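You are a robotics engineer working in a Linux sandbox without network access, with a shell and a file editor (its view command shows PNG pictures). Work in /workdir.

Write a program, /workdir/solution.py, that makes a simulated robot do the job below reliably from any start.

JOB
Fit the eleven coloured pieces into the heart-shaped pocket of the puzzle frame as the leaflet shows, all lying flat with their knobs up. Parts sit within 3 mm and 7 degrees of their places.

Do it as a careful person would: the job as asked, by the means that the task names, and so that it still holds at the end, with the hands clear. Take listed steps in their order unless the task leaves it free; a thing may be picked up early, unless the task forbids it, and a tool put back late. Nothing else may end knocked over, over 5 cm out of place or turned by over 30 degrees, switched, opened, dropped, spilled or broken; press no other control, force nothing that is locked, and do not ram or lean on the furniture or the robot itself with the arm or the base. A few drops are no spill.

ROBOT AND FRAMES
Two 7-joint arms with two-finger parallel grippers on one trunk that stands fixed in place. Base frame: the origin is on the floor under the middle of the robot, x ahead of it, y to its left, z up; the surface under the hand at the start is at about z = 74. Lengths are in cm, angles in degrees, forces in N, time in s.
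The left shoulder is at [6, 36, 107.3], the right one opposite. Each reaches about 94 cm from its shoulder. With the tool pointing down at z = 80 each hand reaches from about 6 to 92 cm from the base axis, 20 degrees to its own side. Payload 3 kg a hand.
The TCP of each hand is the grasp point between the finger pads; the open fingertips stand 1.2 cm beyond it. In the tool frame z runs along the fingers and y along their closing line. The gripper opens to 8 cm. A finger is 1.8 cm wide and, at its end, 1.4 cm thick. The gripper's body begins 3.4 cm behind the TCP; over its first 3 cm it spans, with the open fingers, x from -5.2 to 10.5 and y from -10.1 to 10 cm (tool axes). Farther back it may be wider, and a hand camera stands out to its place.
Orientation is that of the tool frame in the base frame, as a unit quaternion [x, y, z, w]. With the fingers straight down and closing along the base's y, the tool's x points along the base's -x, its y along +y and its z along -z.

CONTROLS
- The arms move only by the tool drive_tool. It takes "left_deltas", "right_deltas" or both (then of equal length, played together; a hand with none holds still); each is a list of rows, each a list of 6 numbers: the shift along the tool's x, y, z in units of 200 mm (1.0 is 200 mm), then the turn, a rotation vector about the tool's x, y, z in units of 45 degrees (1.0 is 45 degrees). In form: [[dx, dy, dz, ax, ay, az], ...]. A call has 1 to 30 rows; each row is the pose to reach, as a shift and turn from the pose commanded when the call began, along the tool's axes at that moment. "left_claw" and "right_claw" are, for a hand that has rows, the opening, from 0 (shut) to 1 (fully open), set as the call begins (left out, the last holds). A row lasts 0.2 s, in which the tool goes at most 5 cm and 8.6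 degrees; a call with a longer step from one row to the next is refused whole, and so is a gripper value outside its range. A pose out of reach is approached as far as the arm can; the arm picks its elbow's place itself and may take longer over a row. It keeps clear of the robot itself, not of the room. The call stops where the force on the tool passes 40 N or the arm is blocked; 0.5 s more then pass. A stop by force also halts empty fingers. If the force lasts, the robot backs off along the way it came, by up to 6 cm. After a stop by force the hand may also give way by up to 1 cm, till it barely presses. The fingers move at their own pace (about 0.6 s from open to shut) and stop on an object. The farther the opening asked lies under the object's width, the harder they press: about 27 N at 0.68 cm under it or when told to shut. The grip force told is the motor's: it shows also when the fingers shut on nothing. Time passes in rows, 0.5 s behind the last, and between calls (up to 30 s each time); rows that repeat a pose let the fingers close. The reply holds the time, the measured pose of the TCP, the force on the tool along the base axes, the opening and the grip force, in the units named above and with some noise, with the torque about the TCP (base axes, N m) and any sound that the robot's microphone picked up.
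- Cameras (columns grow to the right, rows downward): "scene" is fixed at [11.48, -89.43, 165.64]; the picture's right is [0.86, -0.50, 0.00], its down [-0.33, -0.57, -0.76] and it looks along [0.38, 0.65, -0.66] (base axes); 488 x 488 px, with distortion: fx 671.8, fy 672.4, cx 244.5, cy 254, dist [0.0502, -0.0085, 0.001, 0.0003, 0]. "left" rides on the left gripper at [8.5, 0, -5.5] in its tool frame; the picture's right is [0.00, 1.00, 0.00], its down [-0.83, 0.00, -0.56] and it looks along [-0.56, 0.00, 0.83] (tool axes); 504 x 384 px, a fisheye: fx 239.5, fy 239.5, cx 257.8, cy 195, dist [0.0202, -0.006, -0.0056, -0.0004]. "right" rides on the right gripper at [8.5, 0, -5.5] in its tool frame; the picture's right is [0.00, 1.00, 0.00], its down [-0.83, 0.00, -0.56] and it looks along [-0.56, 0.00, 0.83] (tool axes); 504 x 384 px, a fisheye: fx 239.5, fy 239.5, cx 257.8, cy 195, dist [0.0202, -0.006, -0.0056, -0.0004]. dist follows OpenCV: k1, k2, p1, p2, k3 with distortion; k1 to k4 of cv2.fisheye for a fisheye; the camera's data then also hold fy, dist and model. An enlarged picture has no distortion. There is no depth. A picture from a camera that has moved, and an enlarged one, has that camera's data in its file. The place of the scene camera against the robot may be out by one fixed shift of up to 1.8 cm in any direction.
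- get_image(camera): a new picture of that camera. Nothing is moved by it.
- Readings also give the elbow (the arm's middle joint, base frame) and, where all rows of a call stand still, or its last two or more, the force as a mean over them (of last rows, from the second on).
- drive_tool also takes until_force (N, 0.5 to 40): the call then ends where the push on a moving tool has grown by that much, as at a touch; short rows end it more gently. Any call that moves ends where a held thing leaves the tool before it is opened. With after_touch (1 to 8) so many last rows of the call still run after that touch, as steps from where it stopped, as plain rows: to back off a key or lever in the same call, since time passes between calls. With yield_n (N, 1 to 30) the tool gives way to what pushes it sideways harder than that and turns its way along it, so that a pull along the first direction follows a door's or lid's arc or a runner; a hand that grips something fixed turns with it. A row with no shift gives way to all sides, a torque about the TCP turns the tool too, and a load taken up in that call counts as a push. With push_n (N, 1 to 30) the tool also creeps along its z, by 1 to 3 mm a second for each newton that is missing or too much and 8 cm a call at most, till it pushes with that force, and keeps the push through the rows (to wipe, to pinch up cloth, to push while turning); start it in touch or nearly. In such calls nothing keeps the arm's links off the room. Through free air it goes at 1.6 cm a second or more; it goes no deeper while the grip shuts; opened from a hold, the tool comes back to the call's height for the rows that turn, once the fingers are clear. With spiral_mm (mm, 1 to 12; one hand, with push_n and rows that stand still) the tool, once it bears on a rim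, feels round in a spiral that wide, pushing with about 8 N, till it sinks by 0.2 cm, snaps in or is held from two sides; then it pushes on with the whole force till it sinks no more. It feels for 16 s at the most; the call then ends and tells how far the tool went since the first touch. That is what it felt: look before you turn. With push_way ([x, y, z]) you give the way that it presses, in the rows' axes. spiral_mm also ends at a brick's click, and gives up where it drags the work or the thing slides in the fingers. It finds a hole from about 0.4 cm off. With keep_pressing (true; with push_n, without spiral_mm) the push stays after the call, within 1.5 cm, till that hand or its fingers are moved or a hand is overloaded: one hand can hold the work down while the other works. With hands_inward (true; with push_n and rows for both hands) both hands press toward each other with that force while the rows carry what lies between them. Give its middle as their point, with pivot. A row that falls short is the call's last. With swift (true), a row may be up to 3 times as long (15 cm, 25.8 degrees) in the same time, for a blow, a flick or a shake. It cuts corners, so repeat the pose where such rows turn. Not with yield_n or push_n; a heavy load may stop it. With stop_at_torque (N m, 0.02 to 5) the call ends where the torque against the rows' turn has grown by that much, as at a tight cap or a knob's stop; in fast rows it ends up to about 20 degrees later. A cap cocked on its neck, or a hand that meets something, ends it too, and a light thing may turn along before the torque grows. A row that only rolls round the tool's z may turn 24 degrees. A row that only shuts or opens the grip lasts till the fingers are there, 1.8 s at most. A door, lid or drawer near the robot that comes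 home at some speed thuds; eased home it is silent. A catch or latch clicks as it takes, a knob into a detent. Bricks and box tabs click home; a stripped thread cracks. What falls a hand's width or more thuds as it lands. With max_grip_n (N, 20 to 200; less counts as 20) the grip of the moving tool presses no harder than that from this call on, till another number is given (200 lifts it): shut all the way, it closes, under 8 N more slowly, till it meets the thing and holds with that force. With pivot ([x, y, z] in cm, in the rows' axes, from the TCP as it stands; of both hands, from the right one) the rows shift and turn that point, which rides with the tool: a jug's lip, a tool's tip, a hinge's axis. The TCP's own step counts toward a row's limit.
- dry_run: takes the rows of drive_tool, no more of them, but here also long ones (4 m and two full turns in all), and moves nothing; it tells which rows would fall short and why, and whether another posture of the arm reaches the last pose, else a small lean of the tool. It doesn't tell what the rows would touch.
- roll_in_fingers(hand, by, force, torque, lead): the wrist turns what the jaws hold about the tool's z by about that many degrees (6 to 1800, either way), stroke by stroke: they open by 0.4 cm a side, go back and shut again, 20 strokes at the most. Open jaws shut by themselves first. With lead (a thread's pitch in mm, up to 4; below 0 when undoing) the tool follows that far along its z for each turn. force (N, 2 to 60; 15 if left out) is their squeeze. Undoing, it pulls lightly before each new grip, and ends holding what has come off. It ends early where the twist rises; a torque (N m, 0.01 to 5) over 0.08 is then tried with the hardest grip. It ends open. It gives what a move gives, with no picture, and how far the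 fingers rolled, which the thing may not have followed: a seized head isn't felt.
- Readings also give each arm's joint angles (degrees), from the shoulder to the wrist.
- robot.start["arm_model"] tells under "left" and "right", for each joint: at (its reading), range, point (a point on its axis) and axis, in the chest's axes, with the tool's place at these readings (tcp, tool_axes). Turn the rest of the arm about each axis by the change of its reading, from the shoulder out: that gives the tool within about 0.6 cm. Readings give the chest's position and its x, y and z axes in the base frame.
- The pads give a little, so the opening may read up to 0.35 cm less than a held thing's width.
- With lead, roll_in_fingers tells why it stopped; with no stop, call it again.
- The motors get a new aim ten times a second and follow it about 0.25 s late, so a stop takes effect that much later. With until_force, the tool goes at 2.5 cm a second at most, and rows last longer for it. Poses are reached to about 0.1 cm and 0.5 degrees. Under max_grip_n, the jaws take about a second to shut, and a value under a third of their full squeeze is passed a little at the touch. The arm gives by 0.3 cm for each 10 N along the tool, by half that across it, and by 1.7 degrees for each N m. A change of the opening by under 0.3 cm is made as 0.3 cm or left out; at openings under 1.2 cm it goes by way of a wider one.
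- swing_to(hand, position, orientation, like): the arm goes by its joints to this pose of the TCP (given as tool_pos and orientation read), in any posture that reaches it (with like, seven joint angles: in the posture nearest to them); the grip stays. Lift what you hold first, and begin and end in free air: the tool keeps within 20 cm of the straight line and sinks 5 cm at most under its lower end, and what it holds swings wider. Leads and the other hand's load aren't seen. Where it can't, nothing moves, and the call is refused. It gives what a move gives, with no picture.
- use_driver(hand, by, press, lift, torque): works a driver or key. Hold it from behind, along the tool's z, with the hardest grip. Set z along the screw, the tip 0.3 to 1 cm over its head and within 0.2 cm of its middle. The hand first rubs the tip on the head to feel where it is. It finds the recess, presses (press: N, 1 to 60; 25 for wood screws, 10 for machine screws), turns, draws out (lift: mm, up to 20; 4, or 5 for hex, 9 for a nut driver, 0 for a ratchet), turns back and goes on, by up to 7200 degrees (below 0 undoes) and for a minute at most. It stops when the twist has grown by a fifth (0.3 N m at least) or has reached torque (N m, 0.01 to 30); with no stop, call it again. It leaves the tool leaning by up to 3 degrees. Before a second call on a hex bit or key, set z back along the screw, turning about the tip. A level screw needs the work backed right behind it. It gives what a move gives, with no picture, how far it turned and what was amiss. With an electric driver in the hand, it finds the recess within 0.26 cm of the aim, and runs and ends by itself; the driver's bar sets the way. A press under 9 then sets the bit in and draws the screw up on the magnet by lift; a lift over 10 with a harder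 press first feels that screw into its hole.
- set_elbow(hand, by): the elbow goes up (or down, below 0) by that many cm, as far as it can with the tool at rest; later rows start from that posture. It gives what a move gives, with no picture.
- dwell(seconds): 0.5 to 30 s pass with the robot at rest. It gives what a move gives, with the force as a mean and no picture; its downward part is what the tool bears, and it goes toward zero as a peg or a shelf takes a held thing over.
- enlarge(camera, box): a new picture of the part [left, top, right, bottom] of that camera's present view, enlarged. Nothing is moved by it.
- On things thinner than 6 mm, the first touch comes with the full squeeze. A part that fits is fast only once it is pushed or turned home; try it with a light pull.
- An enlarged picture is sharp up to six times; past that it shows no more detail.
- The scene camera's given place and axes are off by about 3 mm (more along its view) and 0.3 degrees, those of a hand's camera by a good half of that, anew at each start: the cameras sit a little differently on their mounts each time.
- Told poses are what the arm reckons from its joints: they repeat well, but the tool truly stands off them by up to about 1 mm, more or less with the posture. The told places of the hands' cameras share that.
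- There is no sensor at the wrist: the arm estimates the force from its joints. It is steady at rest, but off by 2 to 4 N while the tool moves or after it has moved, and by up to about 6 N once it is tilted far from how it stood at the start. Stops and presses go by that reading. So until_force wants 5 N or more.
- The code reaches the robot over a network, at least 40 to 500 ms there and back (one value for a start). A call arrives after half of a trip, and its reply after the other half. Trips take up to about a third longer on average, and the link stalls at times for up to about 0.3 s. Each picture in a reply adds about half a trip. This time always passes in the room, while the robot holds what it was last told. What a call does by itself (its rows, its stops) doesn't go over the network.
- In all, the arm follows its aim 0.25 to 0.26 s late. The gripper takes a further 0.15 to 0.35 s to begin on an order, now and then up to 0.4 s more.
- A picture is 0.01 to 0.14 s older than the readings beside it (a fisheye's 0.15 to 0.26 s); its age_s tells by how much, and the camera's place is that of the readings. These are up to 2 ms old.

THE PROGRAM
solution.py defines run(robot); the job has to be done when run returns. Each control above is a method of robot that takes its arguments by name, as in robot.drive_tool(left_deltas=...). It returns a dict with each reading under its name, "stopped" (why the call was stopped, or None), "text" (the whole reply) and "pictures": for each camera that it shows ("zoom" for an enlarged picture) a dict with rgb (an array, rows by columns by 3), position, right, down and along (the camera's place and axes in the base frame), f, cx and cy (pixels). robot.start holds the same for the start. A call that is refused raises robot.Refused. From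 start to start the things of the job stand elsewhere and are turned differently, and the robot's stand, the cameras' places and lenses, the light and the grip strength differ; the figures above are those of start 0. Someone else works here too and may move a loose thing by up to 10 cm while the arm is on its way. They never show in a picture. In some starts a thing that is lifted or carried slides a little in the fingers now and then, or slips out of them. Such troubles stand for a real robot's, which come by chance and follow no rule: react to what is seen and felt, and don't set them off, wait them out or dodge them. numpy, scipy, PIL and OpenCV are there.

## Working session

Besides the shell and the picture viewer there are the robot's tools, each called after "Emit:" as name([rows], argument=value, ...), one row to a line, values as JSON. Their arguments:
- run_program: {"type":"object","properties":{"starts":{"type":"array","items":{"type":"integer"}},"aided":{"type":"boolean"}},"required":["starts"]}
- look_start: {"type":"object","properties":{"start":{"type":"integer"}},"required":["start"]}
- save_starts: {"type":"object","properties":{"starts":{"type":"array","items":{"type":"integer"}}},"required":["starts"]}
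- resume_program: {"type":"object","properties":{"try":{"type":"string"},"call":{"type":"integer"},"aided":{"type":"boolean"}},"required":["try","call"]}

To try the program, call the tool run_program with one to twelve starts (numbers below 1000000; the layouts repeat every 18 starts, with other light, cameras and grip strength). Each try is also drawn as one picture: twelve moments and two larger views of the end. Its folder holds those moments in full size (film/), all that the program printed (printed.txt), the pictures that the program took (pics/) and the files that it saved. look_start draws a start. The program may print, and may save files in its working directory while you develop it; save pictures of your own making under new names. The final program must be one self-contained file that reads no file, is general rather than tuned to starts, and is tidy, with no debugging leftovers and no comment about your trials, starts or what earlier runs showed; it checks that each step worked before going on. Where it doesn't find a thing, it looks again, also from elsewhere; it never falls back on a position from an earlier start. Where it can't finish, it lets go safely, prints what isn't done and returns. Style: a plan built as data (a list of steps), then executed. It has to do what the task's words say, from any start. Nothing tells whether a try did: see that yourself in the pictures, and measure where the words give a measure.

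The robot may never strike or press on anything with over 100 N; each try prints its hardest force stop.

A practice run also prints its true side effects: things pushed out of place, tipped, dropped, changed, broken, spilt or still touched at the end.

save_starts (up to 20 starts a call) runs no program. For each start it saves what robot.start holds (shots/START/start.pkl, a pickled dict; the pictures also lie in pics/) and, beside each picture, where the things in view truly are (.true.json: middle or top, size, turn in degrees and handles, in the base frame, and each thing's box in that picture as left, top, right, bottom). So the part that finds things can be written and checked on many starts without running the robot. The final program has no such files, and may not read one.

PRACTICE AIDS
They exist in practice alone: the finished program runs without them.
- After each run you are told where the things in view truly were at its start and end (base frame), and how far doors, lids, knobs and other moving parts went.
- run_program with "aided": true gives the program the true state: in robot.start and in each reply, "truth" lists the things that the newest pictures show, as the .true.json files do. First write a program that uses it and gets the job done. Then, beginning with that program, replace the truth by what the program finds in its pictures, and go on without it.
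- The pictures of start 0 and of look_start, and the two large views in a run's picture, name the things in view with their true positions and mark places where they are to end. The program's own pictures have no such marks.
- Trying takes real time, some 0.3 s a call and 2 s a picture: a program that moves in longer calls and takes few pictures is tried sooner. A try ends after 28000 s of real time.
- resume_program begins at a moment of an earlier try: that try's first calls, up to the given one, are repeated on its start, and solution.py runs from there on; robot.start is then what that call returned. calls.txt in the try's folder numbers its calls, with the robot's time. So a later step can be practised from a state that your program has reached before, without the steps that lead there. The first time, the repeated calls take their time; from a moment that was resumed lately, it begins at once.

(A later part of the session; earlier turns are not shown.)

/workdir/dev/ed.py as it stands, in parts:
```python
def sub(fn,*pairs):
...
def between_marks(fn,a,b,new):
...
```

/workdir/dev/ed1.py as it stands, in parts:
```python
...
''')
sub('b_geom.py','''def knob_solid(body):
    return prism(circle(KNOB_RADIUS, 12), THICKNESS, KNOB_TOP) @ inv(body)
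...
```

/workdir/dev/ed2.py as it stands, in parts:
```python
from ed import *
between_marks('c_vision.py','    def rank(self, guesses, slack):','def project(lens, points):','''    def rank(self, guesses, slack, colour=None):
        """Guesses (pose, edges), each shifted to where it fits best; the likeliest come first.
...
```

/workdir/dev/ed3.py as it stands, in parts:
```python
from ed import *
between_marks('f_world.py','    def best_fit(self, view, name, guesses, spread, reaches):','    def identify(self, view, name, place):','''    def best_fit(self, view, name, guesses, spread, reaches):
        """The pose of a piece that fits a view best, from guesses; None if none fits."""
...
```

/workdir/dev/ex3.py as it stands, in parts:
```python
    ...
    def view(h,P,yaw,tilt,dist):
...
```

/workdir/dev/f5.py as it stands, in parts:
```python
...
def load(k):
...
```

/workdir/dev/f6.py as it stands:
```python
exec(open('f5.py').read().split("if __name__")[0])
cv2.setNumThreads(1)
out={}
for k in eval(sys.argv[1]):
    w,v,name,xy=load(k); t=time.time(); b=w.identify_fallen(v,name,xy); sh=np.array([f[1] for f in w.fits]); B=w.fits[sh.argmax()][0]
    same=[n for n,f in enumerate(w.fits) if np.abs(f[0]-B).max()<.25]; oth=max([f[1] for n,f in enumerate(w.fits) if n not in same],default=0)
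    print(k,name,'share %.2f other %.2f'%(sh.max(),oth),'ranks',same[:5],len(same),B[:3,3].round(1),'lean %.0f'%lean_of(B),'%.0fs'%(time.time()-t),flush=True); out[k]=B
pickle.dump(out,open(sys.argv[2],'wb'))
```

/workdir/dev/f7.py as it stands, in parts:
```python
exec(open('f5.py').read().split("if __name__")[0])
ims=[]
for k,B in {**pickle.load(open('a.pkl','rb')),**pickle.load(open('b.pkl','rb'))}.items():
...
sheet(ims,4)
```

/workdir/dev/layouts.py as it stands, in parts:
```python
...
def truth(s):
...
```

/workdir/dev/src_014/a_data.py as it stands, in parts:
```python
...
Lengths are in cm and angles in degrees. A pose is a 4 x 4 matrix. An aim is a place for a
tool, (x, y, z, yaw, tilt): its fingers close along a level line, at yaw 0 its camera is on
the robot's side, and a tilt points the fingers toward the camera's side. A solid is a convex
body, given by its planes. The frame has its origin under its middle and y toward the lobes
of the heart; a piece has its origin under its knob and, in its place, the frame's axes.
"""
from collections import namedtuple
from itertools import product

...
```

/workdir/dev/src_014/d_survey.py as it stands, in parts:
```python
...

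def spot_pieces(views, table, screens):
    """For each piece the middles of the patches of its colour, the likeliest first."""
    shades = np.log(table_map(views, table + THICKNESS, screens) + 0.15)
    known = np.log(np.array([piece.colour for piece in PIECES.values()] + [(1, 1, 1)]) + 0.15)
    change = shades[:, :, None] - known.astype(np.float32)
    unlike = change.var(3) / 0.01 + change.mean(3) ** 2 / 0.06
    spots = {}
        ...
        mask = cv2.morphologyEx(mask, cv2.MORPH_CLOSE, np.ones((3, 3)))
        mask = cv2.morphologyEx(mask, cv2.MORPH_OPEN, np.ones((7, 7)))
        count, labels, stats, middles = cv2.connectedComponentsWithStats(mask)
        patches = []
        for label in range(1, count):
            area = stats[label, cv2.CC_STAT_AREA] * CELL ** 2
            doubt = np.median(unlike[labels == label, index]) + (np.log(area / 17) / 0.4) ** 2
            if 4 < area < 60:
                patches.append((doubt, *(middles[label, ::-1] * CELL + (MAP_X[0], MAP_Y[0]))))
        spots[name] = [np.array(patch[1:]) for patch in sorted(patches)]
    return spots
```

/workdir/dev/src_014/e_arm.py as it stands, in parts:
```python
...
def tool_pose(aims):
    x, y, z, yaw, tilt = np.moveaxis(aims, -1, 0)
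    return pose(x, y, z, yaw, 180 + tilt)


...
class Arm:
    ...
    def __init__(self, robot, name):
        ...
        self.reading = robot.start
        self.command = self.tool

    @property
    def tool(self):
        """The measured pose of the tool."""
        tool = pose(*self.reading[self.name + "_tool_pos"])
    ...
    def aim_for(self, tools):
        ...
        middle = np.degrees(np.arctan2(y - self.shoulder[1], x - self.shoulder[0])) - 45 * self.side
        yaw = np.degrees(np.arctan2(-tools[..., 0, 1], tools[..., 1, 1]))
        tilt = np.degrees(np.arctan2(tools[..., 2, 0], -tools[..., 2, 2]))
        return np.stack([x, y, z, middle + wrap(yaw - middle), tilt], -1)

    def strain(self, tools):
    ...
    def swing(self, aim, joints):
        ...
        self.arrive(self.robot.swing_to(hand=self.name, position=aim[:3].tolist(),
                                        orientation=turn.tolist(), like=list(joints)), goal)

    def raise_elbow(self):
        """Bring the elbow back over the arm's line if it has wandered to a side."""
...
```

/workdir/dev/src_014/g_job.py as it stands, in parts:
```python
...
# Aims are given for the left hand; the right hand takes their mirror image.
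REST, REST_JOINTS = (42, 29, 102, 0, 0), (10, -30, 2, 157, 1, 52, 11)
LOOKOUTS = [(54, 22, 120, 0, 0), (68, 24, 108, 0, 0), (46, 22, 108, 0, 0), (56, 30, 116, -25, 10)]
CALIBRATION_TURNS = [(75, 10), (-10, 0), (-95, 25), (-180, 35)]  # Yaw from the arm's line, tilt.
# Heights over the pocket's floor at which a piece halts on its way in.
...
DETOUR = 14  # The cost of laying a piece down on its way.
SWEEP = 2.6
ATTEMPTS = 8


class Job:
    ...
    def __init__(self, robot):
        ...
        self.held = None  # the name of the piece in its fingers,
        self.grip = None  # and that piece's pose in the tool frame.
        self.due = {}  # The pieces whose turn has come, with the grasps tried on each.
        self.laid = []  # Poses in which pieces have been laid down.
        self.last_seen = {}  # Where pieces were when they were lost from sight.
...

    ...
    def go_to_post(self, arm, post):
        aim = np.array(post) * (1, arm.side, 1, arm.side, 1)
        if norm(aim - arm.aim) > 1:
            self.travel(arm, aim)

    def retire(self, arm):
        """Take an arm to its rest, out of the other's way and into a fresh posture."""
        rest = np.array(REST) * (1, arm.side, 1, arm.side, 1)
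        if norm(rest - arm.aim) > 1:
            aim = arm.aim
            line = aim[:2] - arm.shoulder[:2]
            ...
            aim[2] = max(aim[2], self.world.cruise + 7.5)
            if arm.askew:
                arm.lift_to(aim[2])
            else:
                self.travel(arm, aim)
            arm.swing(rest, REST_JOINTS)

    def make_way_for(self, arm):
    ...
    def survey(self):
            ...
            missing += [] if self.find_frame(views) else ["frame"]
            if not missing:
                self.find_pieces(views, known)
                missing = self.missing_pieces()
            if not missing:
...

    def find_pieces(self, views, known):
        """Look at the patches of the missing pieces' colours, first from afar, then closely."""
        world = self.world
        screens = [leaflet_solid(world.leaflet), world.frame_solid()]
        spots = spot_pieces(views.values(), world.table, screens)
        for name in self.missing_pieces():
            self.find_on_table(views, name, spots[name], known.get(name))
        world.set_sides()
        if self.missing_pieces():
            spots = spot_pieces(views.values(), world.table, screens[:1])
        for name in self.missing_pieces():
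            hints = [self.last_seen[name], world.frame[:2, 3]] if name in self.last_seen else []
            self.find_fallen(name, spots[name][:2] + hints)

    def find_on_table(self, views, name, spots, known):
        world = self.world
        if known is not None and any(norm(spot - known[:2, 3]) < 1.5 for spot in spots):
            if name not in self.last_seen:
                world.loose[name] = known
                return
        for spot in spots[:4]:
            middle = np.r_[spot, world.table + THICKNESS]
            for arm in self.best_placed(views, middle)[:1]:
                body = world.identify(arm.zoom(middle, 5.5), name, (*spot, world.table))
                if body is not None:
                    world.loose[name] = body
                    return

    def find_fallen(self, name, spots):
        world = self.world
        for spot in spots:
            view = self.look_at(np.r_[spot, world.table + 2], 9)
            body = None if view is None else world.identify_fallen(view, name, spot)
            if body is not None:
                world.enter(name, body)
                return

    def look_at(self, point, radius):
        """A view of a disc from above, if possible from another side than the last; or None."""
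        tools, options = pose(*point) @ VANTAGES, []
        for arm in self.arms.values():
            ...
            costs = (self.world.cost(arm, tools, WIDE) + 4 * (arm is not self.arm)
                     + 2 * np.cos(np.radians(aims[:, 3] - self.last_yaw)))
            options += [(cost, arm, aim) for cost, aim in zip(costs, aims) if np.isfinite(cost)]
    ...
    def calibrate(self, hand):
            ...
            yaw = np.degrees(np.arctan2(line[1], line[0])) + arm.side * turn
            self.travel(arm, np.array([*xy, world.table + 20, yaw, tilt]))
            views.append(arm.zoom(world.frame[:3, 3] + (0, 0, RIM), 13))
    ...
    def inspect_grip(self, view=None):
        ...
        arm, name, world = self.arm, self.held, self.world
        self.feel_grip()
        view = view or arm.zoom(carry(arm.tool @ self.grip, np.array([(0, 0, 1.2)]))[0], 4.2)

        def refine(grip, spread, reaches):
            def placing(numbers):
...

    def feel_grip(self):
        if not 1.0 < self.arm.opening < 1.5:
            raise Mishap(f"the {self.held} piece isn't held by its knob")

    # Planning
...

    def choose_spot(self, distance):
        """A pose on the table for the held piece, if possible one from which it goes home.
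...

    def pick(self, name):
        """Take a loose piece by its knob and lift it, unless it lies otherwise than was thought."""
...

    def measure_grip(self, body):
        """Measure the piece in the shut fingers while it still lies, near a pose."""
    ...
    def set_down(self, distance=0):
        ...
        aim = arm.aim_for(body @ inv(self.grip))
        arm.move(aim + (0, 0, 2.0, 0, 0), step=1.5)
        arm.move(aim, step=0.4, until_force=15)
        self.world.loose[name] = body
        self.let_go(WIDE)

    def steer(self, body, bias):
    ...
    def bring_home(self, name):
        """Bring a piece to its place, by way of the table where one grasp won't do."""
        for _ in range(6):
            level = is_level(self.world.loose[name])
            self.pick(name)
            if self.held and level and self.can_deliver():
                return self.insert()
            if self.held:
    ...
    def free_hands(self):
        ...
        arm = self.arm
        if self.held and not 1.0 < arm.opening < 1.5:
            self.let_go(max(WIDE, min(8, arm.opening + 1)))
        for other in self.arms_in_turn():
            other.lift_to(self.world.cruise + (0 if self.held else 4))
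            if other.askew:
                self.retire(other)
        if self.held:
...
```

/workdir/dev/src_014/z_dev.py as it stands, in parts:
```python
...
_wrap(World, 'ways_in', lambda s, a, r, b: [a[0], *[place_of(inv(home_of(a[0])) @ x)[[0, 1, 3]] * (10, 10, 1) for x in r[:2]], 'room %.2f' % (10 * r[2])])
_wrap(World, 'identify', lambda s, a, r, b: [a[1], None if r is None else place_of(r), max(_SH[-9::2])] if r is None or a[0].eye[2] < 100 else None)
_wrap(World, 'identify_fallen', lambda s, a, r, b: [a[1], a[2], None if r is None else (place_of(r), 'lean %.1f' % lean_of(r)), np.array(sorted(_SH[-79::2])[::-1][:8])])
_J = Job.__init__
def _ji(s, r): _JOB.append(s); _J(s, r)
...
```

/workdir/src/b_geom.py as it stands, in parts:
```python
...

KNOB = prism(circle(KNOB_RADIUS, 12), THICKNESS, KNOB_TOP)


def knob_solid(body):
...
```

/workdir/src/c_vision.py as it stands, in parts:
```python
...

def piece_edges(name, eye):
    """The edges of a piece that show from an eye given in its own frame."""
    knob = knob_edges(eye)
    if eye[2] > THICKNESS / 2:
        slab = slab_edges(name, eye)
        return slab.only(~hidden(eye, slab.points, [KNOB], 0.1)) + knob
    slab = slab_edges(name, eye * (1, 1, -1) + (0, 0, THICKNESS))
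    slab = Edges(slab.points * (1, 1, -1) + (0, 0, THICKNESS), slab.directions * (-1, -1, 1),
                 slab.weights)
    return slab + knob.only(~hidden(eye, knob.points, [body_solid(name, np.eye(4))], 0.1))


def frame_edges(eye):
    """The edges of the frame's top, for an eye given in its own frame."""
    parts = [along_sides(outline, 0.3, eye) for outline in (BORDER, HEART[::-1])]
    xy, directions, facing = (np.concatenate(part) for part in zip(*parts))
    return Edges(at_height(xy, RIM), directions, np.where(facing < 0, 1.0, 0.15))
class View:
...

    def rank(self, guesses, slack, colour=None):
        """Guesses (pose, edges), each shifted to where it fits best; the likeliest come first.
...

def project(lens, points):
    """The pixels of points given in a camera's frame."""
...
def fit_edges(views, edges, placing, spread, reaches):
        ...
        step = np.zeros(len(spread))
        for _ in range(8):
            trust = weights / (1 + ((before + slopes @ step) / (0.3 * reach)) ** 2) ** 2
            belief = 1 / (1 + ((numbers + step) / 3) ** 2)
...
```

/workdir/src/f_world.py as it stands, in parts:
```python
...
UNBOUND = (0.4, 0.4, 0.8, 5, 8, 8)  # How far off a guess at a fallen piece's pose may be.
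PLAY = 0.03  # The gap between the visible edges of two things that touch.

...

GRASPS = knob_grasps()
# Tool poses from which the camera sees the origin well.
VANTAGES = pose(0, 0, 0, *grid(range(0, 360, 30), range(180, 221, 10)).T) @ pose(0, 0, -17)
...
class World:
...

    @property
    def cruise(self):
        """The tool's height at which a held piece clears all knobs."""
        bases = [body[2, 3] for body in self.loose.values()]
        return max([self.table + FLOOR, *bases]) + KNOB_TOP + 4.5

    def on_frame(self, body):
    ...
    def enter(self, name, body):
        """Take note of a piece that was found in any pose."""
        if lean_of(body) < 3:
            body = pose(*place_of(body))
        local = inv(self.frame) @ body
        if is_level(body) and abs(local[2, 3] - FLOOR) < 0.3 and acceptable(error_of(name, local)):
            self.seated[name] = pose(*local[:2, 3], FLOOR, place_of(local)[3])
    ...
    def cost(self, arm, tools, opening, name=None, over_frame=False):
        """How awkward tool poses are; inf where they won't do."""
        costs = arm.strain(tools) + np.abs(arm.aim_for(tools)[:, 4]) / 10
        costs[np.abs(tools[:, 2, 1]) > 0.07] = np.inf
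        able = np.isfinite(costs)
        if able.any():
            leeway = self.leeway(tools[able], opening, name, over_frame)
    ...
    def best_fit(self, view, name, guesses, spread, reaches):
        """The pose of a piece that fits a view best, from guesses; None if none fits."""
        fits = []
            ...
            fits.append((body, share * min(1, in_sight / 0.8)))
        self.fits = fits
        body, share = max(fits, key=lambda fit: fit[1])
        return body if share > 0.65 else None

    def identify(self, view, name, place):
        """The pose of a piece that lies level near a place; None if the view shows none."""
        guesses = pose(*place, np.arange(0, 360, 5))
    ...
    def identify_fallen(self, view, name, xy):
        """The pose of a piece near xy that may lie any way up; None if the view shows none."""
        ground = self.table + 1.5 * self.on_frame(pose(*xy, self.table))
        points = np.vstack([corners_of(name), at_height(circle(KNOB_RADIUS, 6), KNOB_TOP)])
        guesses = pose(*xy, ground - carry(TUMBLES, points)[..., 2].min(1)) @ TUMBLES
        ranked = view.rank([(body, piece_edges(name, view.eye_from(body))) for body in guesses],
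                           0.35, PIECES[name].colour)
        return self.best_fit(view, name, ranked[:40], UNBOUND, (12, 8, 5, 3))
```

```bash
cd /workdir/dev; cat > ed4.py <<'E'
from ed import *
between_marks('c_vision.py','    def rank(self, guesses, slack, colour=None):','def project(lens, points):','''    def rank(self, guesses, slack, name=None):
        """Guesses (pose, edges), each shifted to where it fits best; the likeliest come first.

        The slack is the greatest shift, as a share of the picture's width. Given the name of
        a piece, a guess also counts for the area of that piece's colour which it covers.
        """
        size = 168
        small = cv2.resize(self.rgb, (size, size), interpolation=cv2.INTER_AREA)
        scale, border = self.rgb.shape[1] / size, int(size * slack)
        dx, dy = (cv2.Sobel(np.log(small + 15), -1, *order) for order in ((1, 0), (0, 1)))
        field = np.dstack([(dx * dx - dy * dy).sum(2), (2 * dx * dy).sum(2)])
        field = cv2.GaussianBlur(field / ((dx * dx + dy * dy).sum(2)[..., None] + 0.5), (0, 0), 0.8)
        if name:
            change = colour_change(small / np.median(small, axis=(0, 1)), PIECES[name].colour)
            likeness = np.exp(-change.var(2) / 0.04 - change.mean(2) ** 2 / 0.5)
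            field = np.dstack([field, (likeness - 0.45) / 500])
        field = np.pad(field, [(border, border)] * 2 + [(0, 0)])
        ranked = []
        for body, edges in guesses:
            pixels, normals = self.trace(edges, body)
            (column, row), (nx, ny) = (pixels / scale).astype(int).clip(0, size - 1).T, normals.T
            marks = np.array([nx * nx - ny * ny, 2 * nx * ny]) * edges.weights
            template = np.zeros((size, size, field.shape[2]), np.float32)
            for points in (corners_of(name), KNOB_CORNERS) if name else ():
                hull = cv2.convexHull((self.pixels(points, body) / scale).astype(np.int32))
                cv2.fillConvexPoly(template, hull, (0, 0, 1))
            np.add.at(template[..., :2], (row, column), marks.T / (edges.weights.sum() + 15))
            _, score, _, corner = cv2.minMaxLoc(cv2.matchTemplate(field, template, cv2.TM_CCORR))
            middle = carry(body, np.array([(0, 0, THICKNESS)]))
            pixel = self.pixels(middle)[0] + (np.array(corner) - border) * scale
            shift = self.on_level(pixel, middle[0, 2]) - middle[0]
            ranked.append((score, pose(*shift) @ body))
        return [body for _, body in sorted(ranked, key=lambda item: -item[0])]


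def colour_change(shades, colours):
    """How shades differ from colours, in each channel; both are multiples of the table's."""
    return np.log(shades + 0.15) - np.log(np.float32(colours) + 0.15)


''')
between_marks('c_vision.py','def piece_edges(name, eye):','def frame_edges(eye):','''def piece_edges(name, eye):
    """The edges of a piece that show from an eye given in its own frame."""
    knob = knob_edges(eye)
    if eye[2] > THICKNESS / 2:
        slab = slab_edges(name, eye)
        edges = slab.only(~hidden(eye, slab.points, [KNOB], 0.1)) + knob
    else:
        slab = slab_edges(name, eye * (1, 1, -1) + (0, 0, THICKNESS))
        edges = knob.only(~hidden(eye, knob.points, [body_solid(name, np.eye(4))], 0.1))
        edges += Edges(slab.points * (1, 1, -1) + (0, 0, THICKNESS),
                       slab.directions * (-1, -1, 1), slab.weights)
    foreshortening = np.sqrt(1 - (edges.directions @ unit(eye)) ** 2)
    return edges.only((foreshortening / 0.8).clip(0, 1))


''')
sub('b_geom.py','''KNOB = prism(circle(KNOB_RADIUS, 12), THICKNESS, KNOB_TOP)
''','''KNOB = prism(circle(KNOB_RADIUS, 12), THICKNESS, KNOB_TOP)
KNOB_CORNERS = np.vstack([at_height(circle(KNOB_RADIUS, 12), z) for z in (THICKNESS, KNOB_TOP)])
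''')
sub('f_world.py','''        points = np.vstack([corners_of(name), at_height(circle(KNOB_RADIUS, 6), KNOB_TOP)])
        guesses = pose(*xy, ground - carry(TUMBLES, points)[..., 2].min(1)) @ TUMBLES
        ranked = view.rank([(body, piece_edges(name, view.eye_from(body))) for body in guesses],
                           0.35, PIECES[name].colour)
        return self.best_fit(view, name, ranked[:40], UNBOUND, (12, 8, 5, 3))''','''        lowest = carry(TUMBLES, np.vstack([corners_of(name), KNOB_CORNERS]))[..., 2].min(1)
        guesses = [(body, piece_edges(name, view.eye_from(body)))
                   for body in pose(*xy, ground - lowest) @ TUMBLES]
        return self.best_fit(view, name, view.rank(guesses, 0.35, name)[:60], UNBOUND, (12, 8, 5, 3))''')
sub('d_survey.py','''    shades = np.log(table_map(views, table + THICKNESS, screens) + 0.15)
    known = np.log(np.array([piece.colour for piece in PIECES.values()] + [(1, 1, 1)]) + 0.15)
    change = shades[:, :, None] - known.astype(np.float32)
''','''    change = colour_change(table_map(views, table + THICKNESS, screens)[:, :, None],
                           [piece.colour for piece in PIECES.values()] + [(1, 1, 1)])
''')
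E
python3 ed4.py; export OMP_NUM_THREADS=1 OPENBLAS_NUM_THREADS=1; python3 f6.py "[1,2,5,7,9,19,20,21,25,28,34,56,64]" a.pkl > o1.txt & python3 f6.py "[38,39,40,44,47,51,49,59,60,61,62,63,67]" b.pkl > o2.txt; wait; cat o1.txt o2.txt; python3 f7.py "[1,2,5,7,9,19,20,38,39,40,44,49,60,61,62,63]"
```

```text
1 blue share 0.89 other 0.79 ranks [2, 12, 13, 48, 57] 5 [59.5 -3.6 76. ] lean 8 19s
2 blue share 0.99 other 0.78 ranks [0, 1, 5, 8, 39] 5 [59.4 -3.7 76.1] lean 6 19s
5 black share 0.93 other 0.74 ranks [0, 2, 4, 16, 23] 8 [60.5  4.2 75.9] lean 2 20s
7 pink share 0.86 other 0.85 ranks [4, 16, 34] 3 [64.7 -6.1 77. ] lean 91 19s
9 pink share 0.84 other 0.82 ranks [20] 1 [64.5 -6.  76.9] lean 89 21s
19 white share 0.56 other 0.56 ranks [1] 1 [ 82.9 -18.8  76.5] lean 149 20s
20 white share 0.52 other 0.49 ranks [31] 1 [ 84.2 -18.8  78.1] lean 129 20s
21 white share 0.97 other 0.85 ranks [0, 7, 10, 12] 4 [77.7 -9.6 75.2] lean 0 21s
25 brown share 0.91 other 0.73 ranks [0, 30, 40, 57] 4 [61.8  1.  75.1] lean 28 20s
28 black share 0.94 other 0.67 ranks [5, 7, 20, 30, 36] 5 [ 63.1 -12.8  76.7] lean 90 20s
34 brown share 0.96 other 0.78 ranks [1, 2, 7, 11, 20] 7 [61.3 -4.5 75.9] lean 1 20s
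56 brown share 0.96 other 0.74 ranks [1, 2, 10, 18, 19] 6 [64.6 12.2 75.7] lean 0 20s
64 black share 0.53 other 0.44 ranks [8] 1 [62.9  4.7 77.5] lean 54 20s
38 yellow share 0.97 other 0.71 ranks [1, 46] 2 [ 74.7 -10.7  77.2] lean 89 20s
39 yellow share 1.00 other 0.72 ranks [15, 24, 32, 51, 57] 5 [ 74.7 -10.7  77.2] lean 90 20s
40 yellow share 0.83 other 0.77 ranks [57] 1 [ 74.6 -10.9  77.3] lean 94 21s
44 yellow share 0.79 other 0.73 ranks [42, 46] 2 [ 74.6 -10.9  77.3] lean 96 20s
47 blue share 0.99 other 0.66 ranks [0, 6, 21] 3 [ 75.1 -13.4  77.3] lean 125 21s
51 blue share 0.99 other 0.67 ranks [0, 8, 23] 3 [ 75.  -13.4  77.3] lean 125 20s
49 blue share 0.74 other 0.68 ranks [25] 1 [ 75.7 -14.3  76.2] lean 133 20s
59 black share 0.32 other 0.31 ranks [6] 1 [79.   7.5 77.2] lean 78 20s
60 black share 0.53 other 0.41 ranks [7] 1 [63.1  6.8 77.5] lean 53 19s
61 white share 0.52 other 0.49 ranks [11, 32, 35] 3 [80.5 10.1 77.8] lean 149 21s
62 white share 0.53 other 0.51 ranks [37] 1 [77.7 -4.8 77.3] lean 45 20s
63 black share 0.37 other 0.35 ranks [33] 1 [79.   8.5 77.3] lean 78 20s
67 black share 0.30 other 0.26 ranks [9] 1 [71.9 10.6 78.1] lean 99 20s
```

View /workdir/dev/t.png

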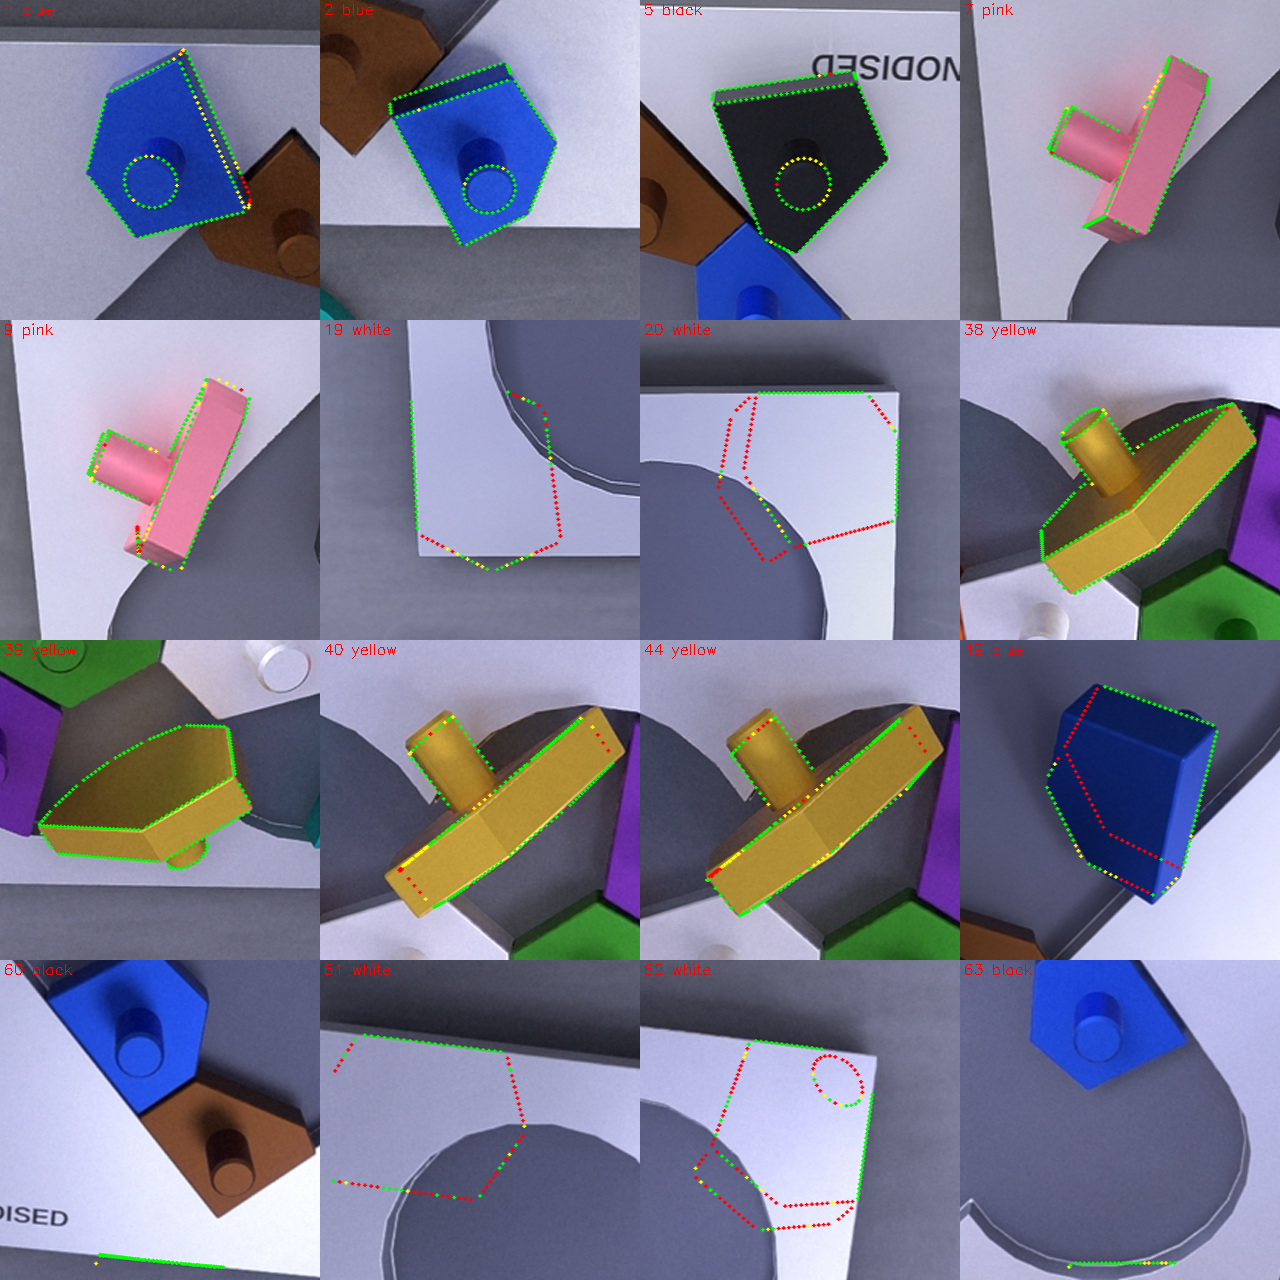

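```bash
cd /workdir/dev; cat > ed5.py <<'E'
from ed import *
sub('a_data.py','''tool, (x, y, z, yaw, tilt): its fingers close along a level line, at yaw 0 its camera is on
the robot's side, and a tilt points the fingers toward the camera's side. A solid is a convex
body, given by its planes. The frame has its origin under its middle and y toward the lobes
of the heart; a piece has its origin under its knob and, in its place, the frame's axes.
"""
from collections import namedtuple
''','''tool, (x, y, z, yaw, tilt, roll): with all angles 0 it points down and its camera is on the
robot's side; a tilt points the fingers toward the camera's side and a roll lifts one of them.
A solid is a convex body, given by its planes. The frame has its origin under its middle and y
toward the lobes of the heart; a piece has its origin under its knob and, in its place, the
frame's axes.
"""
from collections import namedtuple
from contextlib import suppress
''')
sub('e_arm.py','''    x, y, z, yaw, tilt = np.moveaxis(aims, -1, 0)
    return pose(x, y, z, yaw, 180 + tilt)
''','''    x, y, z, yaw, tilt, roll = np.moveaxis(aims, -1, 0)
    return pose(x, y, z, yaw, 180 + tilt, roll)


def above(aim, height):
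    return aim + (0, 0, height, 0, 0, 0)
''','''        self.command = self.tool

    @property
    def tool''','''        self.command = self.tool
        self.stalled = False  # Whether a move has fallen short in the present posture.

    @property
    def tool''','''    @property
    def askew(self):
        """Whether a move that fell short has left the fingers' closing line off level."""
        return abs(self.command[2, 1]) > 0.07

''','','''        yaw = np.degrees(np.arctan2(-tools[..., 0, 1], tools[..., 1, 1]))
        tilt = np.degrees(np.arctan2(tools[..., 2, 0], -tools[..., 2, 2]))
        return np.stack([x, y, z, middle + wrap(yaw - middle), tilt], -1)
''','''        yaw = np.degrees(np.arctan2(-tools[..., 1, 0], -tools[..., 0, 0]))
        tilt = np.degrees(np.arcsin(tools[..., 2, 0].clip(-1, 1)))
        roll = np.degrees(np.arctan2(-tools[..., 2, 1], -tools[..., 2, 2]))
        return np.stack([x, y, z, middle + wrap(yaw - middle), tilt, roll], -1)

    def own(self, aim):
        """This arm's version of an aim that is given for the left one."""
        return np.multiply(aim, (1, self.side, 1, self.side, 1, self.side), dtype=float)
''','''            self.command = self.tool
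            raise''','''            self.command, self.stalled = self.tool, not reply["stopped"]
            raise''','''                                        orientation=turn.tolist(), like=list(joints)), goal)
''','''                                        orientation=turn.tolist(), like=list(joints)), goal)
        self.stalled = False
''')
sub('d_survey.py','''        mask = cv2.morphologyEx(mask, cv2.MORPH_OPEN, np.ones((7, 7)))
        count, labels, stats, middles = cv2.connectedComponentsWithStats(mask)
        patches = []
        for label in range(1, count):
            area = stats[label, cv2.CC_STAT_AREA] * CELL ** 2
            doubt = np.median(unlike[labels == label, index]) + (np.log(area / 17) / 0.4) ** 2
            if 4 < area < 60:
                patches.append((doubt, *(middles[label, ::-1] * CELL + (MAP_X[0], MAP_Y[0]))))
        spots[name] = [np.array(patch[1:]) for patch in sorted(patches)]
    return spots
''','''        spots[name] = []
        for _, *spot in sorted(patches_in(mask, unlike[..., index], 3)
                               + patches_in(mask, unlike[..., index] + 4, 7)):
            if all(norm(spot - other) > 2 for other in spots[name]):
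                spots[name].append(np.array(spot))
    return spots
''','''def spot_pieces(''','''def patches_in(mask, doubts, width):
    """Doubt, x and y of the piece-sized patches that are left when narrower parts are cut off."""
    mask = cv2.morphologyEx(mask, cv2.MORPH_OPEN, np.ones((width, width)))
    count, labels, stats, middles = cv2.connectedComponentsWithStats(mask)
    areas = stats[:, cv2.CC_STAT_AREA] * CELL ** 2
    return [(np.median(doubts[labels == label]) + (np.log(areas[label] / 17) / 0.4) ** 2,
             *(middles[label, ::-1] * CELL + (MAP_X[0], MAP_Y[0])))
            for label in range(1, count) if 4 < areas[label] < 60]


def spot_pieces(''')
sub('f_world.py','''GRASPS = knob_grasps()
''','''def pinches(name, body):
    """Tool poses that take a tipped piece by the part over its knob, their costs and the opening."""
    outline = along_sides(PIECES[name].outline, 0.2, np.zeros(3))[0]
    points = carry(body, np.vstack([KNOB_CORNERS, at_height(outline, 0), at_height(outline, THICKNESS)]))
    level = points[:len(KNOB_CORNERS) // 2, 2].max() + 0.25
    heading = pose(0, 0, 0, np.degrees(np.arctan2(body[1, 2], body[0, 2])))
    along, across, _ = carry(inv(heading), points[points[:, 2] > level - 0.3]).T
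    yaw, tilt, aside, higher = grid([-90, 90], range(0, 46, 9), [-0.7, 0, 0.7], [0, 0.4]).T
    height = level + higher + 1.2 * np.cos(np.radians(tilt)) + 0.9 * np.sin(np.radians(tilt))
    tools = pose((along.min() + along.max()) / 2, across.mean() + aside, height, yaw, 180 + tilt)
    return heading @ tools, 2 * np.abs(aside) + 6 * higher, min(8, np.ptp(along) + 1.8)


def laying_for(side, opening):
    """The tool pose that lets a pinched piece fall flat at the origin.

    The side (1 or -1) tells toward which end of the tool's y the knob points.
    """
    sine, cosine = np.sin(np.radians(LAYING_ROLL)), np.cos(np.radians(LAYING_ROLL))
    height = 0.35 + 1.2 * cosine + (opening / 2 + 1.45) * sine
    return pose(0, 0, height, 0, 180, -side * LAYING_ROLL)


GRASPS = knob_grasps()
''','''PLAY = 0.03''','''TIPPED = 60  # A piece that leans more than this is pinched, not taken by its knob.
LAYING_ROLL = 35  # A pinched piece is let go this far from upright.
PLAY = 0.03''','''        if lean_of(body) < 3:
            body = pose(*place_of(body))
        local''','''        x, y, z, yaw = place_of(body)
        ground = min((0, FLOOR, RIM, FLOOR + THICKNESS), key=lambda up: abs(self.table + up - z))
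        if lean_of(body) < (3 if ground else 8):
            body = pose(x, y, self.table + ground, yaw)
        local''','''        if is_level(body) and abs(local[2, 3] - FLOOR) < 0.3 and acceptable(error_of(name, local)):''','''        if is_level(body) and ground == FLOOR and acceptable(error_of(name, local)):''','''        costs = arm.strain(tools) + np.abs(arm.aim_for(tools)[:, 4]) / 10
        costs[np.abs(tools[:, 2, 1]) > 0.07] = np.inf
        able = np.isfinite(costs)
''','''        slants = np.abs(arm.aim_for(tools)[:, 4:])
        costs = arm.strain(tools) + slants @ (0.1, 0.3)
        costs[slants.max(1) > 50] = np.inf
        able = np.isfinite(costs)
''','''        """The pose of a piece that fits a view best, from guesses; None if none fits."""''','''        """The pose of a piece that fits a view best, from guesses, and how well it fits."""''','''        self.fits = fits
        body, share = max(fits, key=lambda fit: fit[1])
        return body if share > 0.65 else None
''','''        return max(fits, key=lambda fit: fit[1])
''','''        """The pose of a piece that lies level near a place; None if the view shows none."""''','''        """The best fit of a piece that lies level near a place."""''','''        """The pose of a piece near xy that may lie any way up; None if the view shows none."""''','''        """The best fit of a piece that lies any way up near xy."""''')
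sub('g_job.py','''REST, REST_JOINTS = (42, 29, 102, 0, 0), (10, -30, 2, 157, 1, 52, 11)
LOOKOUTS = [(54, 22, 120, 0, 0), (68, 24, 108, 0, 0), (46, 22, 108, 0, 0), (56, 30, 116, -25, 10)]
''','''REST, REST_JOINTS = (41, 32, 106, -90, 0, 0), (6, -33, 1, 152, 1, 45, 0)
LOOKOUTS = [(54, 22, 120, 0, 0, 0), (68, 24, 108, 0, 0, 0), (46, 22, 108, 0, 0, 0),
            (56, 30, 116, -25, 10, 0)]
''','''SWEEP = 2.6
ATTEMPTS = 8
''','''SWEEP = 2.6  # How far a finger draws a knob over that lies just out of reach.
LIKELY, SURE = 0.65, 0.88  # Shares of a piece's edges that fit a view.
ATTEMPTS = 10  # For each step of the plan.
''','''        self.grip = None  # and that piece's pose in the tool frame.
''','''        self.grip = None  # and that piece's pose in the tool frame.
        self.pinched = False  # If so, the grip is the pose in which the piece will fall flat.
''','''        aim = np.array(post) * (1, arm.side, 1, arm.side, 1)
        if norm(aim - arm.aim) > 1:
            self.travel(arm, aim)
''','''        if norm(arm.own(post) - arm.aim) > 1:
            self.travel(arm, arm.own(post))
''','''        rest = np.array(REST) * (1, arm.side, 1, arm.side, 1)
        if norm(rest - arm.aim) > 1:
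''','''        if norm(arm.own(REST) - arm.aim) > 1:
''','''            if arm.askew:
                arm.lift_to(aim[2])
            else:
                self.travel(arm, aim)
            arm.swing(rest, REST_JOINTS)
''','''            with suppress(Mishap):
                self.travel(arm, aim)
            with suppress(Mishap):
                arm.lift_to(aim[2])
            arm.swing(arm.own(REST), REST_JOINTS)
''','''            self.travel(arm, np.array([*xy, world.table + 20, yaw, tilt]))''','''            self.travel(arm, np.array([*xy, world.table + 20, yaw, tilt, 0]))''')
between_marks('g_job.py','    def find_pieces(self, views, known):','    def look_at(self','''    def find_pieces(self, views, known):
        """Look at the patches of the missing pieces' colours, first from afar, then closely."""
        world = self.world
        screens = [leaflet_solid(world.leaflet), world.frame_solid()]
        spots = spot_pieces(views.values(), world.table, screens, world.sides)
        for name in self.missing_pieces():
            self.find_on_table(views, name, spots[name], known.get(name))
        if self.missing_pieces():
            spots = spot_pieces(views.values(), world.table, screens[:1], world.sides)
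        for name in self.missing_pieces():
            places = spots[name][:2]
            if name in self.last_seen:
                places += [self.last_seen[name], *carry(world.frame, at_height(BORDER / 2, 0))[:, :2]]
            self.find_fallen(name, places)

    def find_on_table(self, views, name, spots, known):
        """Find a piece that lies flat; the place where it was lost is left for a close look."""
        world = self.world
        if name in self.last_seen:
            spots = [spot for spot in spots if norm(spot - self.last_seen[name]) > 3]
        elif known is not None:
            if any(norm(spot - known[:2, 3]) < 1.5 for spot in spots):
                world.loose[name] = known
                return
            spots = [known[:2, 3], *spots]
        for spot in spots[:4]:
            middle = np.r_[spot, world.table + THICKNESS]
            for arm in self.best_placed(views, middle)[:1]:
                body, share = world.identify(arm.zoom(middle, 5.5), name, (*spot, world.table))
                if share > LIKELY:
                    world.loose[name] = body
                    return

    def find_fallen(self, name, places):
        """Look closely at each place, from up to three sides where the piece seems to be."""
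        world = self.world
        for place in places:
            fits = []
            while len(fits) < 3 and all(LIKELY < share < SURE for _, share in fits):
                view = self.look_at(np.r_[place, world.table + 2], 9)
                if view is None:
                    break
                fits.append(world.identify_fallen(view, name, place))
                place = fits[-1][0][:2, 3]
            body, share = max(fits, key=lambda fit: fit[1], default=(None, 0))
            if share > LIKELY + 0.1:
                world.enter(name, body)
                return

''')
sub('g_job.py','''            if not missing:
                return
        raise''','''            if not missing:
                return world.set_sides()
        raise''','''                     + 2 * np.cos(np.radians(aims[:, 3] - self.last_yaw)))''','''                     + 2 * np.cos(np.radians(aims[:, 3] - self.last_yaw - 45)))''','''        self.feel_grip()
        view = view or''','''        self.feel_grip()
        if self.pinched:
            return False
        view = view or''','''    def feel_grip(self):
        if not 1.0 < self.arm.opening < 1.5:
            raise Mishap(f"the {self.held} piece isn't held by its knob")
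''','''    def grip_is_sound(self):
        low, high = (0.8, 7.5) if self.pinched else (1.0, 1.5)
        return low < self.arm.opening < high

    def feel_grip(self):
        if not self.grip_is_sound():
            raise Mishap(f"the {self.held} piece isn't in the fingers as it should be")
''','''    def choose_spot(self''','''    def choose_pinch(self, name):
        """An arm, a grasp and an opening for a piece that has tipped over."""
        world, body, options = self.world, self.world.loose[name], []
        tools, extra, opening = pinches(name, body)
        for arm in self.arms.values():
            costs = world.cost(arm, tools, opening, name) + extra
            options += [(cost, arm, tool) for cost, tool in zip(costs, tools) if np.isfinite(cost)]
        for _, arm, tool in sorted(options, key=lambda option: option[0]):
            if self.can_visit(arm, [arm.aim_for(tool)]):
                return arm, inv(body) @ tool, opening
        raise Mishap(f"no hand reaches the {name} piece")

    def choose_spot(self''')
between_marks('g_job.py','    def pick(self, name):','    def measure_grip(self','''    def reach_for(self, name, arm, grasp, opening):
        """Bring the open fingers to a loose piece; False if it lies otherwise than was thought."""
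        world = self.world
        self.arm, expected = arm, world.loose[name]
        self.travel(arm, arm.aim_for(expected @ grasp), opening)
        self.last_seen[name] = expected[:2, 3]
        view = arm.zoom(carry(expected, np.array([(0, 0, THICKNESS)]))[0], 5)
        if is_level(expected):
            body, share = world.identify(view, name, expected[:3, 3])
        else:
            body, share = world.best_fit(view, name, [expected], UNBOUND, (16, 10, 6, 3))
        if share < LIKELY:
            raise Mishap(f"the {name} piece isn't where it was")
        world.loose[name] = body
        if np.abs((body - expected) * (7, 7, 7, 1)).max() > 1:
            return False
        aim = np.r_[arm.aim_for(body @ grasp)[:5], arm.aim[5]]
        arm.move(above(aim, 2.5), step=1.5)
        arm.move(aim, step=0.5, until_force=15)
        return True

    def pick(self, name):
        """Take a loose piece by its knob and lift it."""
        arm, grasp, sweep = self.choose_grasp(name)
        if self.reach_for(name, arm, grasp @ pose(0, sweep), WIDE + 1.8 * abs(sweep)):
            self.due[name].append(grasp)
            for opening in (6.0, 4.0, 2.0, 0.0) if sweep else (0.0,):
                arm.set_fingers(opening)
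            self.held, self.grip, self.pinched = name, inv(grasp), False
            self.feel_grip()
            self.measure_grip(self.world.loose.pop(name))
            arm.lift_to(self.world.cruise)
            self.feel_grip()

    def pinch(self, name):
        """Take a piece that has tipped over by its faces and lift it."""
        arm, grasp, opening = self.choose_pinch(name)
        if self.reach_for(name, arm, grasp, opening):
            arm.set_fingers(0)
            self.held, self.pinched = name, True
            self.feel_grip()
            arm.lift_to(self.world.cruise)
            self.grip = inv(laying_for(np.sign(grasp[2, 1]), min(8, arm.opening + 4)))

''')
sub('g_job.py','''        arm.move(aim + (0, 0, 2.0, 0, 0), step=1.5)
        arm.move(aim, step=0.4, until_force=15)
        self.world.loose[name] = body
        self.let_go(WIDE)
''','''        arm.move(above(aim, 2.0), step=1.5)
        with suppress(Mishap):  # The piece may touch the table before the move ends.
            arm.move(aim, step=0.3, until_force=10)
        self.world.loose[name] = body
        self.let_go(min(8, arm.opening + 4) if self.pinched else WIDE)
''','''            level = is_level(self.world.loose[name])
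            self.pick(name)
            if self.held and level and self.can_deliver():
''','''            body = self.world.loose[name]
            (self.pinch if lean_of(body) > TIPPED else self.pick)(name)
            if self.held and is_level(body) and self.can_deliver():
''','''        for _ in range(6):
            body''','''        for _ in range(8):
            body''','''        if self.held and not 1.0 < arm.opening < 1.5:
''','''        if self.held and not self.grip_is_sound():
''','''            other.lift_to(self.world.cruise + (0 if self.held else 4))
            if other.askew:
''','''            with suppress(Mishap):
                other.lift_to(self.world.cruise + (0 if self.held else 4))
            if other.stalled:
''')
sub('d_survey.py','def spot_pieces(views, table, screens):','def spot_pieces(views, table, screens, sides):','''            if all(norm(spot - other) > 2 for other in spots[name]):''','''            if sides[0] < spot[1] < sides[1] and all(norm(spot - at) > 2 for at in spots[name]):''')
sub('z_dev.py','''_wrap(World, 'identify', lambda s, a, r, b: [a[1], None if r is None else place_of(r), max(_SH[-9::2])] if r is None or a[0].eye[2] < 100 else None)
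_wrap(World, 'identify_fallen', lambda s, a, r, b: [a[1], a[2], None if r is None else (place_of(r), 'lean %.1f' % lean_of(r)), np.array(sorted(_SH[-79::2])[::-1][:8])])
''','''_wrap(World, 'identify', lambda s, a, r, b: [a[1], place_of(r[0]), 'share %.2f' % r[1]] if r[1] < .8 or a[0].eye[2] < 100 else None)
_wrap(World, 'identify_fallen', lambda s, a, r, b: [a[1], a[2], place_of(r[0]), 'lean %.1f' % lean_of(r[0]), 'share %.2f' % r[1]])
_wrap(World, 'best_fit', lambda s, a, r, b: [a[1], place_of(r[0]), 'lean %.1f' % lean_of(r[0]), 'share %.2f' % r[1]] if len(a[2]) == 1 else None)
_wrap(Job, 'choose_pinch', lambda s, a, r, b: [a[0], r[0].name, r[0].aim_for(s.world.loose[a[0]] @ r[1]), r[2]])
_wrap(Job, 'pinch', lambda s, a, r, b: [a[0], s.held, s.arm.opening])
_wrap(Job, 'set_down', lambda s, a, r, b: [s.pinched])
''')
E
python3 ed5.py; cat > g1.py <<'E'
exec(open('lib.py').read())
# spots on saved starts and on logged surveys
def check(tag,vs,w,truth):
    sp=spot_pieces(vs,w.table,[leaflet_solid(w.leaflet),w.frame_solid()],w.sides); bad=[]; err=[]
    for n,t in truth.items():
        if n not in PIECES or t['centre'][2]>76: continue
        p=true_pose(n,t)[:2,3]; d=[norm(s-p) for s in sp[n]]; k=int(np.argmin(d)) if d else -1
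        if k!=0 or d[k]>1.2: bad.append((n,k,d and round(d[k],1),len(d)))
        if d: err.append(d[k])
    print(tag,'max %.1f'%max(err),bad)
for s in (1,6,16,23,24,25):
    L=pickle.load(open(f'/workdir/runs/014_start{s}/log.pkl','rb')); g=[i for i,e in enumerate(L) if e[0]=='get_image']
    for a,b in list(zip(g[::2],g[1::2]))[1:6 if s==25 else 3]:
        j,v=at(L,a); _,v2=at(L,b); check((s,a),[v,v2],j.world,named(L[a][2]['truth']+L[b][2]['truth']))
E
python3 g1.py
```

```text
(1, 57) max 0.5 []
(1, 111) max 0.5 []
(6, 57) max 0.7 []
(6, 110) max 0.7 []
(16, 57) max 0.8 []
(16, 126) max 0.8 []
(23, 55) max 0.7 []
(23, 71) max 0.7 []
(24, 57) max 0.7 []
(24, 126) max 0.7 []
(25, 58) max 0.5 []
(25, 72) max 0.6 []
(25, 122) max 0.5 []
(25, 173) max 0.6 []
(25, 192) max 0.6 []
```

```bash
cd /workdir/dev; cat > g2.py <<'E'
exec(open('lib.py').read())
import re
cv2.setNumThreads(1)
for s in eval(sys.argv[1]):
    L=pickle.load(open(f'/workdir/runs/013_start{s}/log.pkl','rb')); g=[i for i,e in enumerate(L) if e[0]=='get_image'][:2]
    j,v=at(L,g[0]); _,v2=at(L,g[1]); k=[i for i in range(g[1],len(L)) if L[i][0]=='drive_tool'][0]; k2=[i for i in range(k,len(L)) if L[i][0]=='enlarge'][0]
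    W=at(L,k2)[0].world; sp=spot_pieces([v,v2],W.table,[leaflet_solid(W.leaflet),W.frame_solid()],(-999,999))
    bad=[(n,[round(norm(x-b[:2,3]),1) for x in sp[n]][:3]) for n,b in W.loose.items() if norm(sp[n][0]-b[:2,3])>1.0]
    far=[]; 
    for i in range(g[1]+2,k):
        jj,vv=at(L,i); c=vv.on_level(np.array([252,252.]),W.table+1.2); n=min(W.loose,key=lambda n:norm(W.loose[n][:3,3]-c)); b=W.loose[n]
        r,sh=jj.world.identify(vv,n,(*sp[n][0],W.table)); far.append((sh,norm(r[:2,3]-b[:2,3]),abs(wrap(place_of(r)[3]-place_of(b)[3]))))
    near=[]
    for line in open(f'/workdir/runs/013_start{s}/trace.txt'):
        m=re.match(r'\s*[\d.]+ #(\d+) identify (\w+) \[(.*)\] ([\d.]+)',line)
        if m:
            jj,vv=at(L,int(m[1])); old=np.array(m[3].split(),float); r,sh=jj.world.identify(vv,m[2],jj.world.loose[m[2]][:3,3]); near.append((sh,sh-float(m[4]),norm(r[:3,3]-old[:3]),abs(wrap(place_of(r)[3]-old[3]))))
    far,near=np.array(far),np.array(near)
    print(s,bad,'far',far.min(0)[0].round(2),far.max(0)[1:],'near',near.min(0)[:2],near.max(0)[2:],flush=True)
E
export OMP_NUM_THREADS=1 OPENBLAS_NUM_THREADS=1; python3 g2.py "[36,38,39,40,41,43]" > o1.txt 2>&1 & python3 g2.py "[44,45,46,47,48,49]" > o2.txt 2>&1; wait; cat o1.txt o2.txt
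```

```text
36 [] far 0.76 [0.034 0.133] near [ 0.883 -0.003] [0.008 0.01 ]
38 [] far 0.75 [0.    0.026] near [ 0.847 -0.009] [0.018 0.008]
39 [('white', [np.float64(20.0), np.float64(0.4), np.float64(52.3)])] far 0.0 [23.887 62.184] near [ 0.887 -0.008] [0.007 0.019]
40 [('white', [np.float64(37.0), np.float64(78.3), np.float64(0.2)])] far 0.0 [ 31.443 141.98 ] near [ 0.887 -0.005] [0.007 0.014]
41 [] far 0.78 [0.013 0.48 ] near [ 0.88  -0.005] [0.017 0.108]
43 [] far 0.0 [  5.266 153.45 ] near [ 0.935 -0.005] [0.006 0.005]
44 [] far 0.89 [0.001 0.023] near [ 0.89  -0.005] [0.007 0.025]
45 [('white', [np.float64(46.5), np.float64(0.2), np.float64(110.4)])] far 0.0 [ 42.35  100.841] near [ 0.859 -0.012] [0.007 0.021]
46 [('white', [np.float64(40.4), np.float64(0.6), np.float64(63.5)])] far 0.0 [ 42.315 178.401] near [ 0.83  -0.011] [0.008 0.009]
47 [] far 0.82 [0.001 0.02 ] near [ 0.87  -0.003] [0.007 0.018]
48 [] far 0.79 [0.013 0.395] near [ 0.888 -0.003] [0.007 0.007]
49 [] far 0.0 [ 5.369 32.521] near [ 0.827 -0.005] [0.01  0.028]
```

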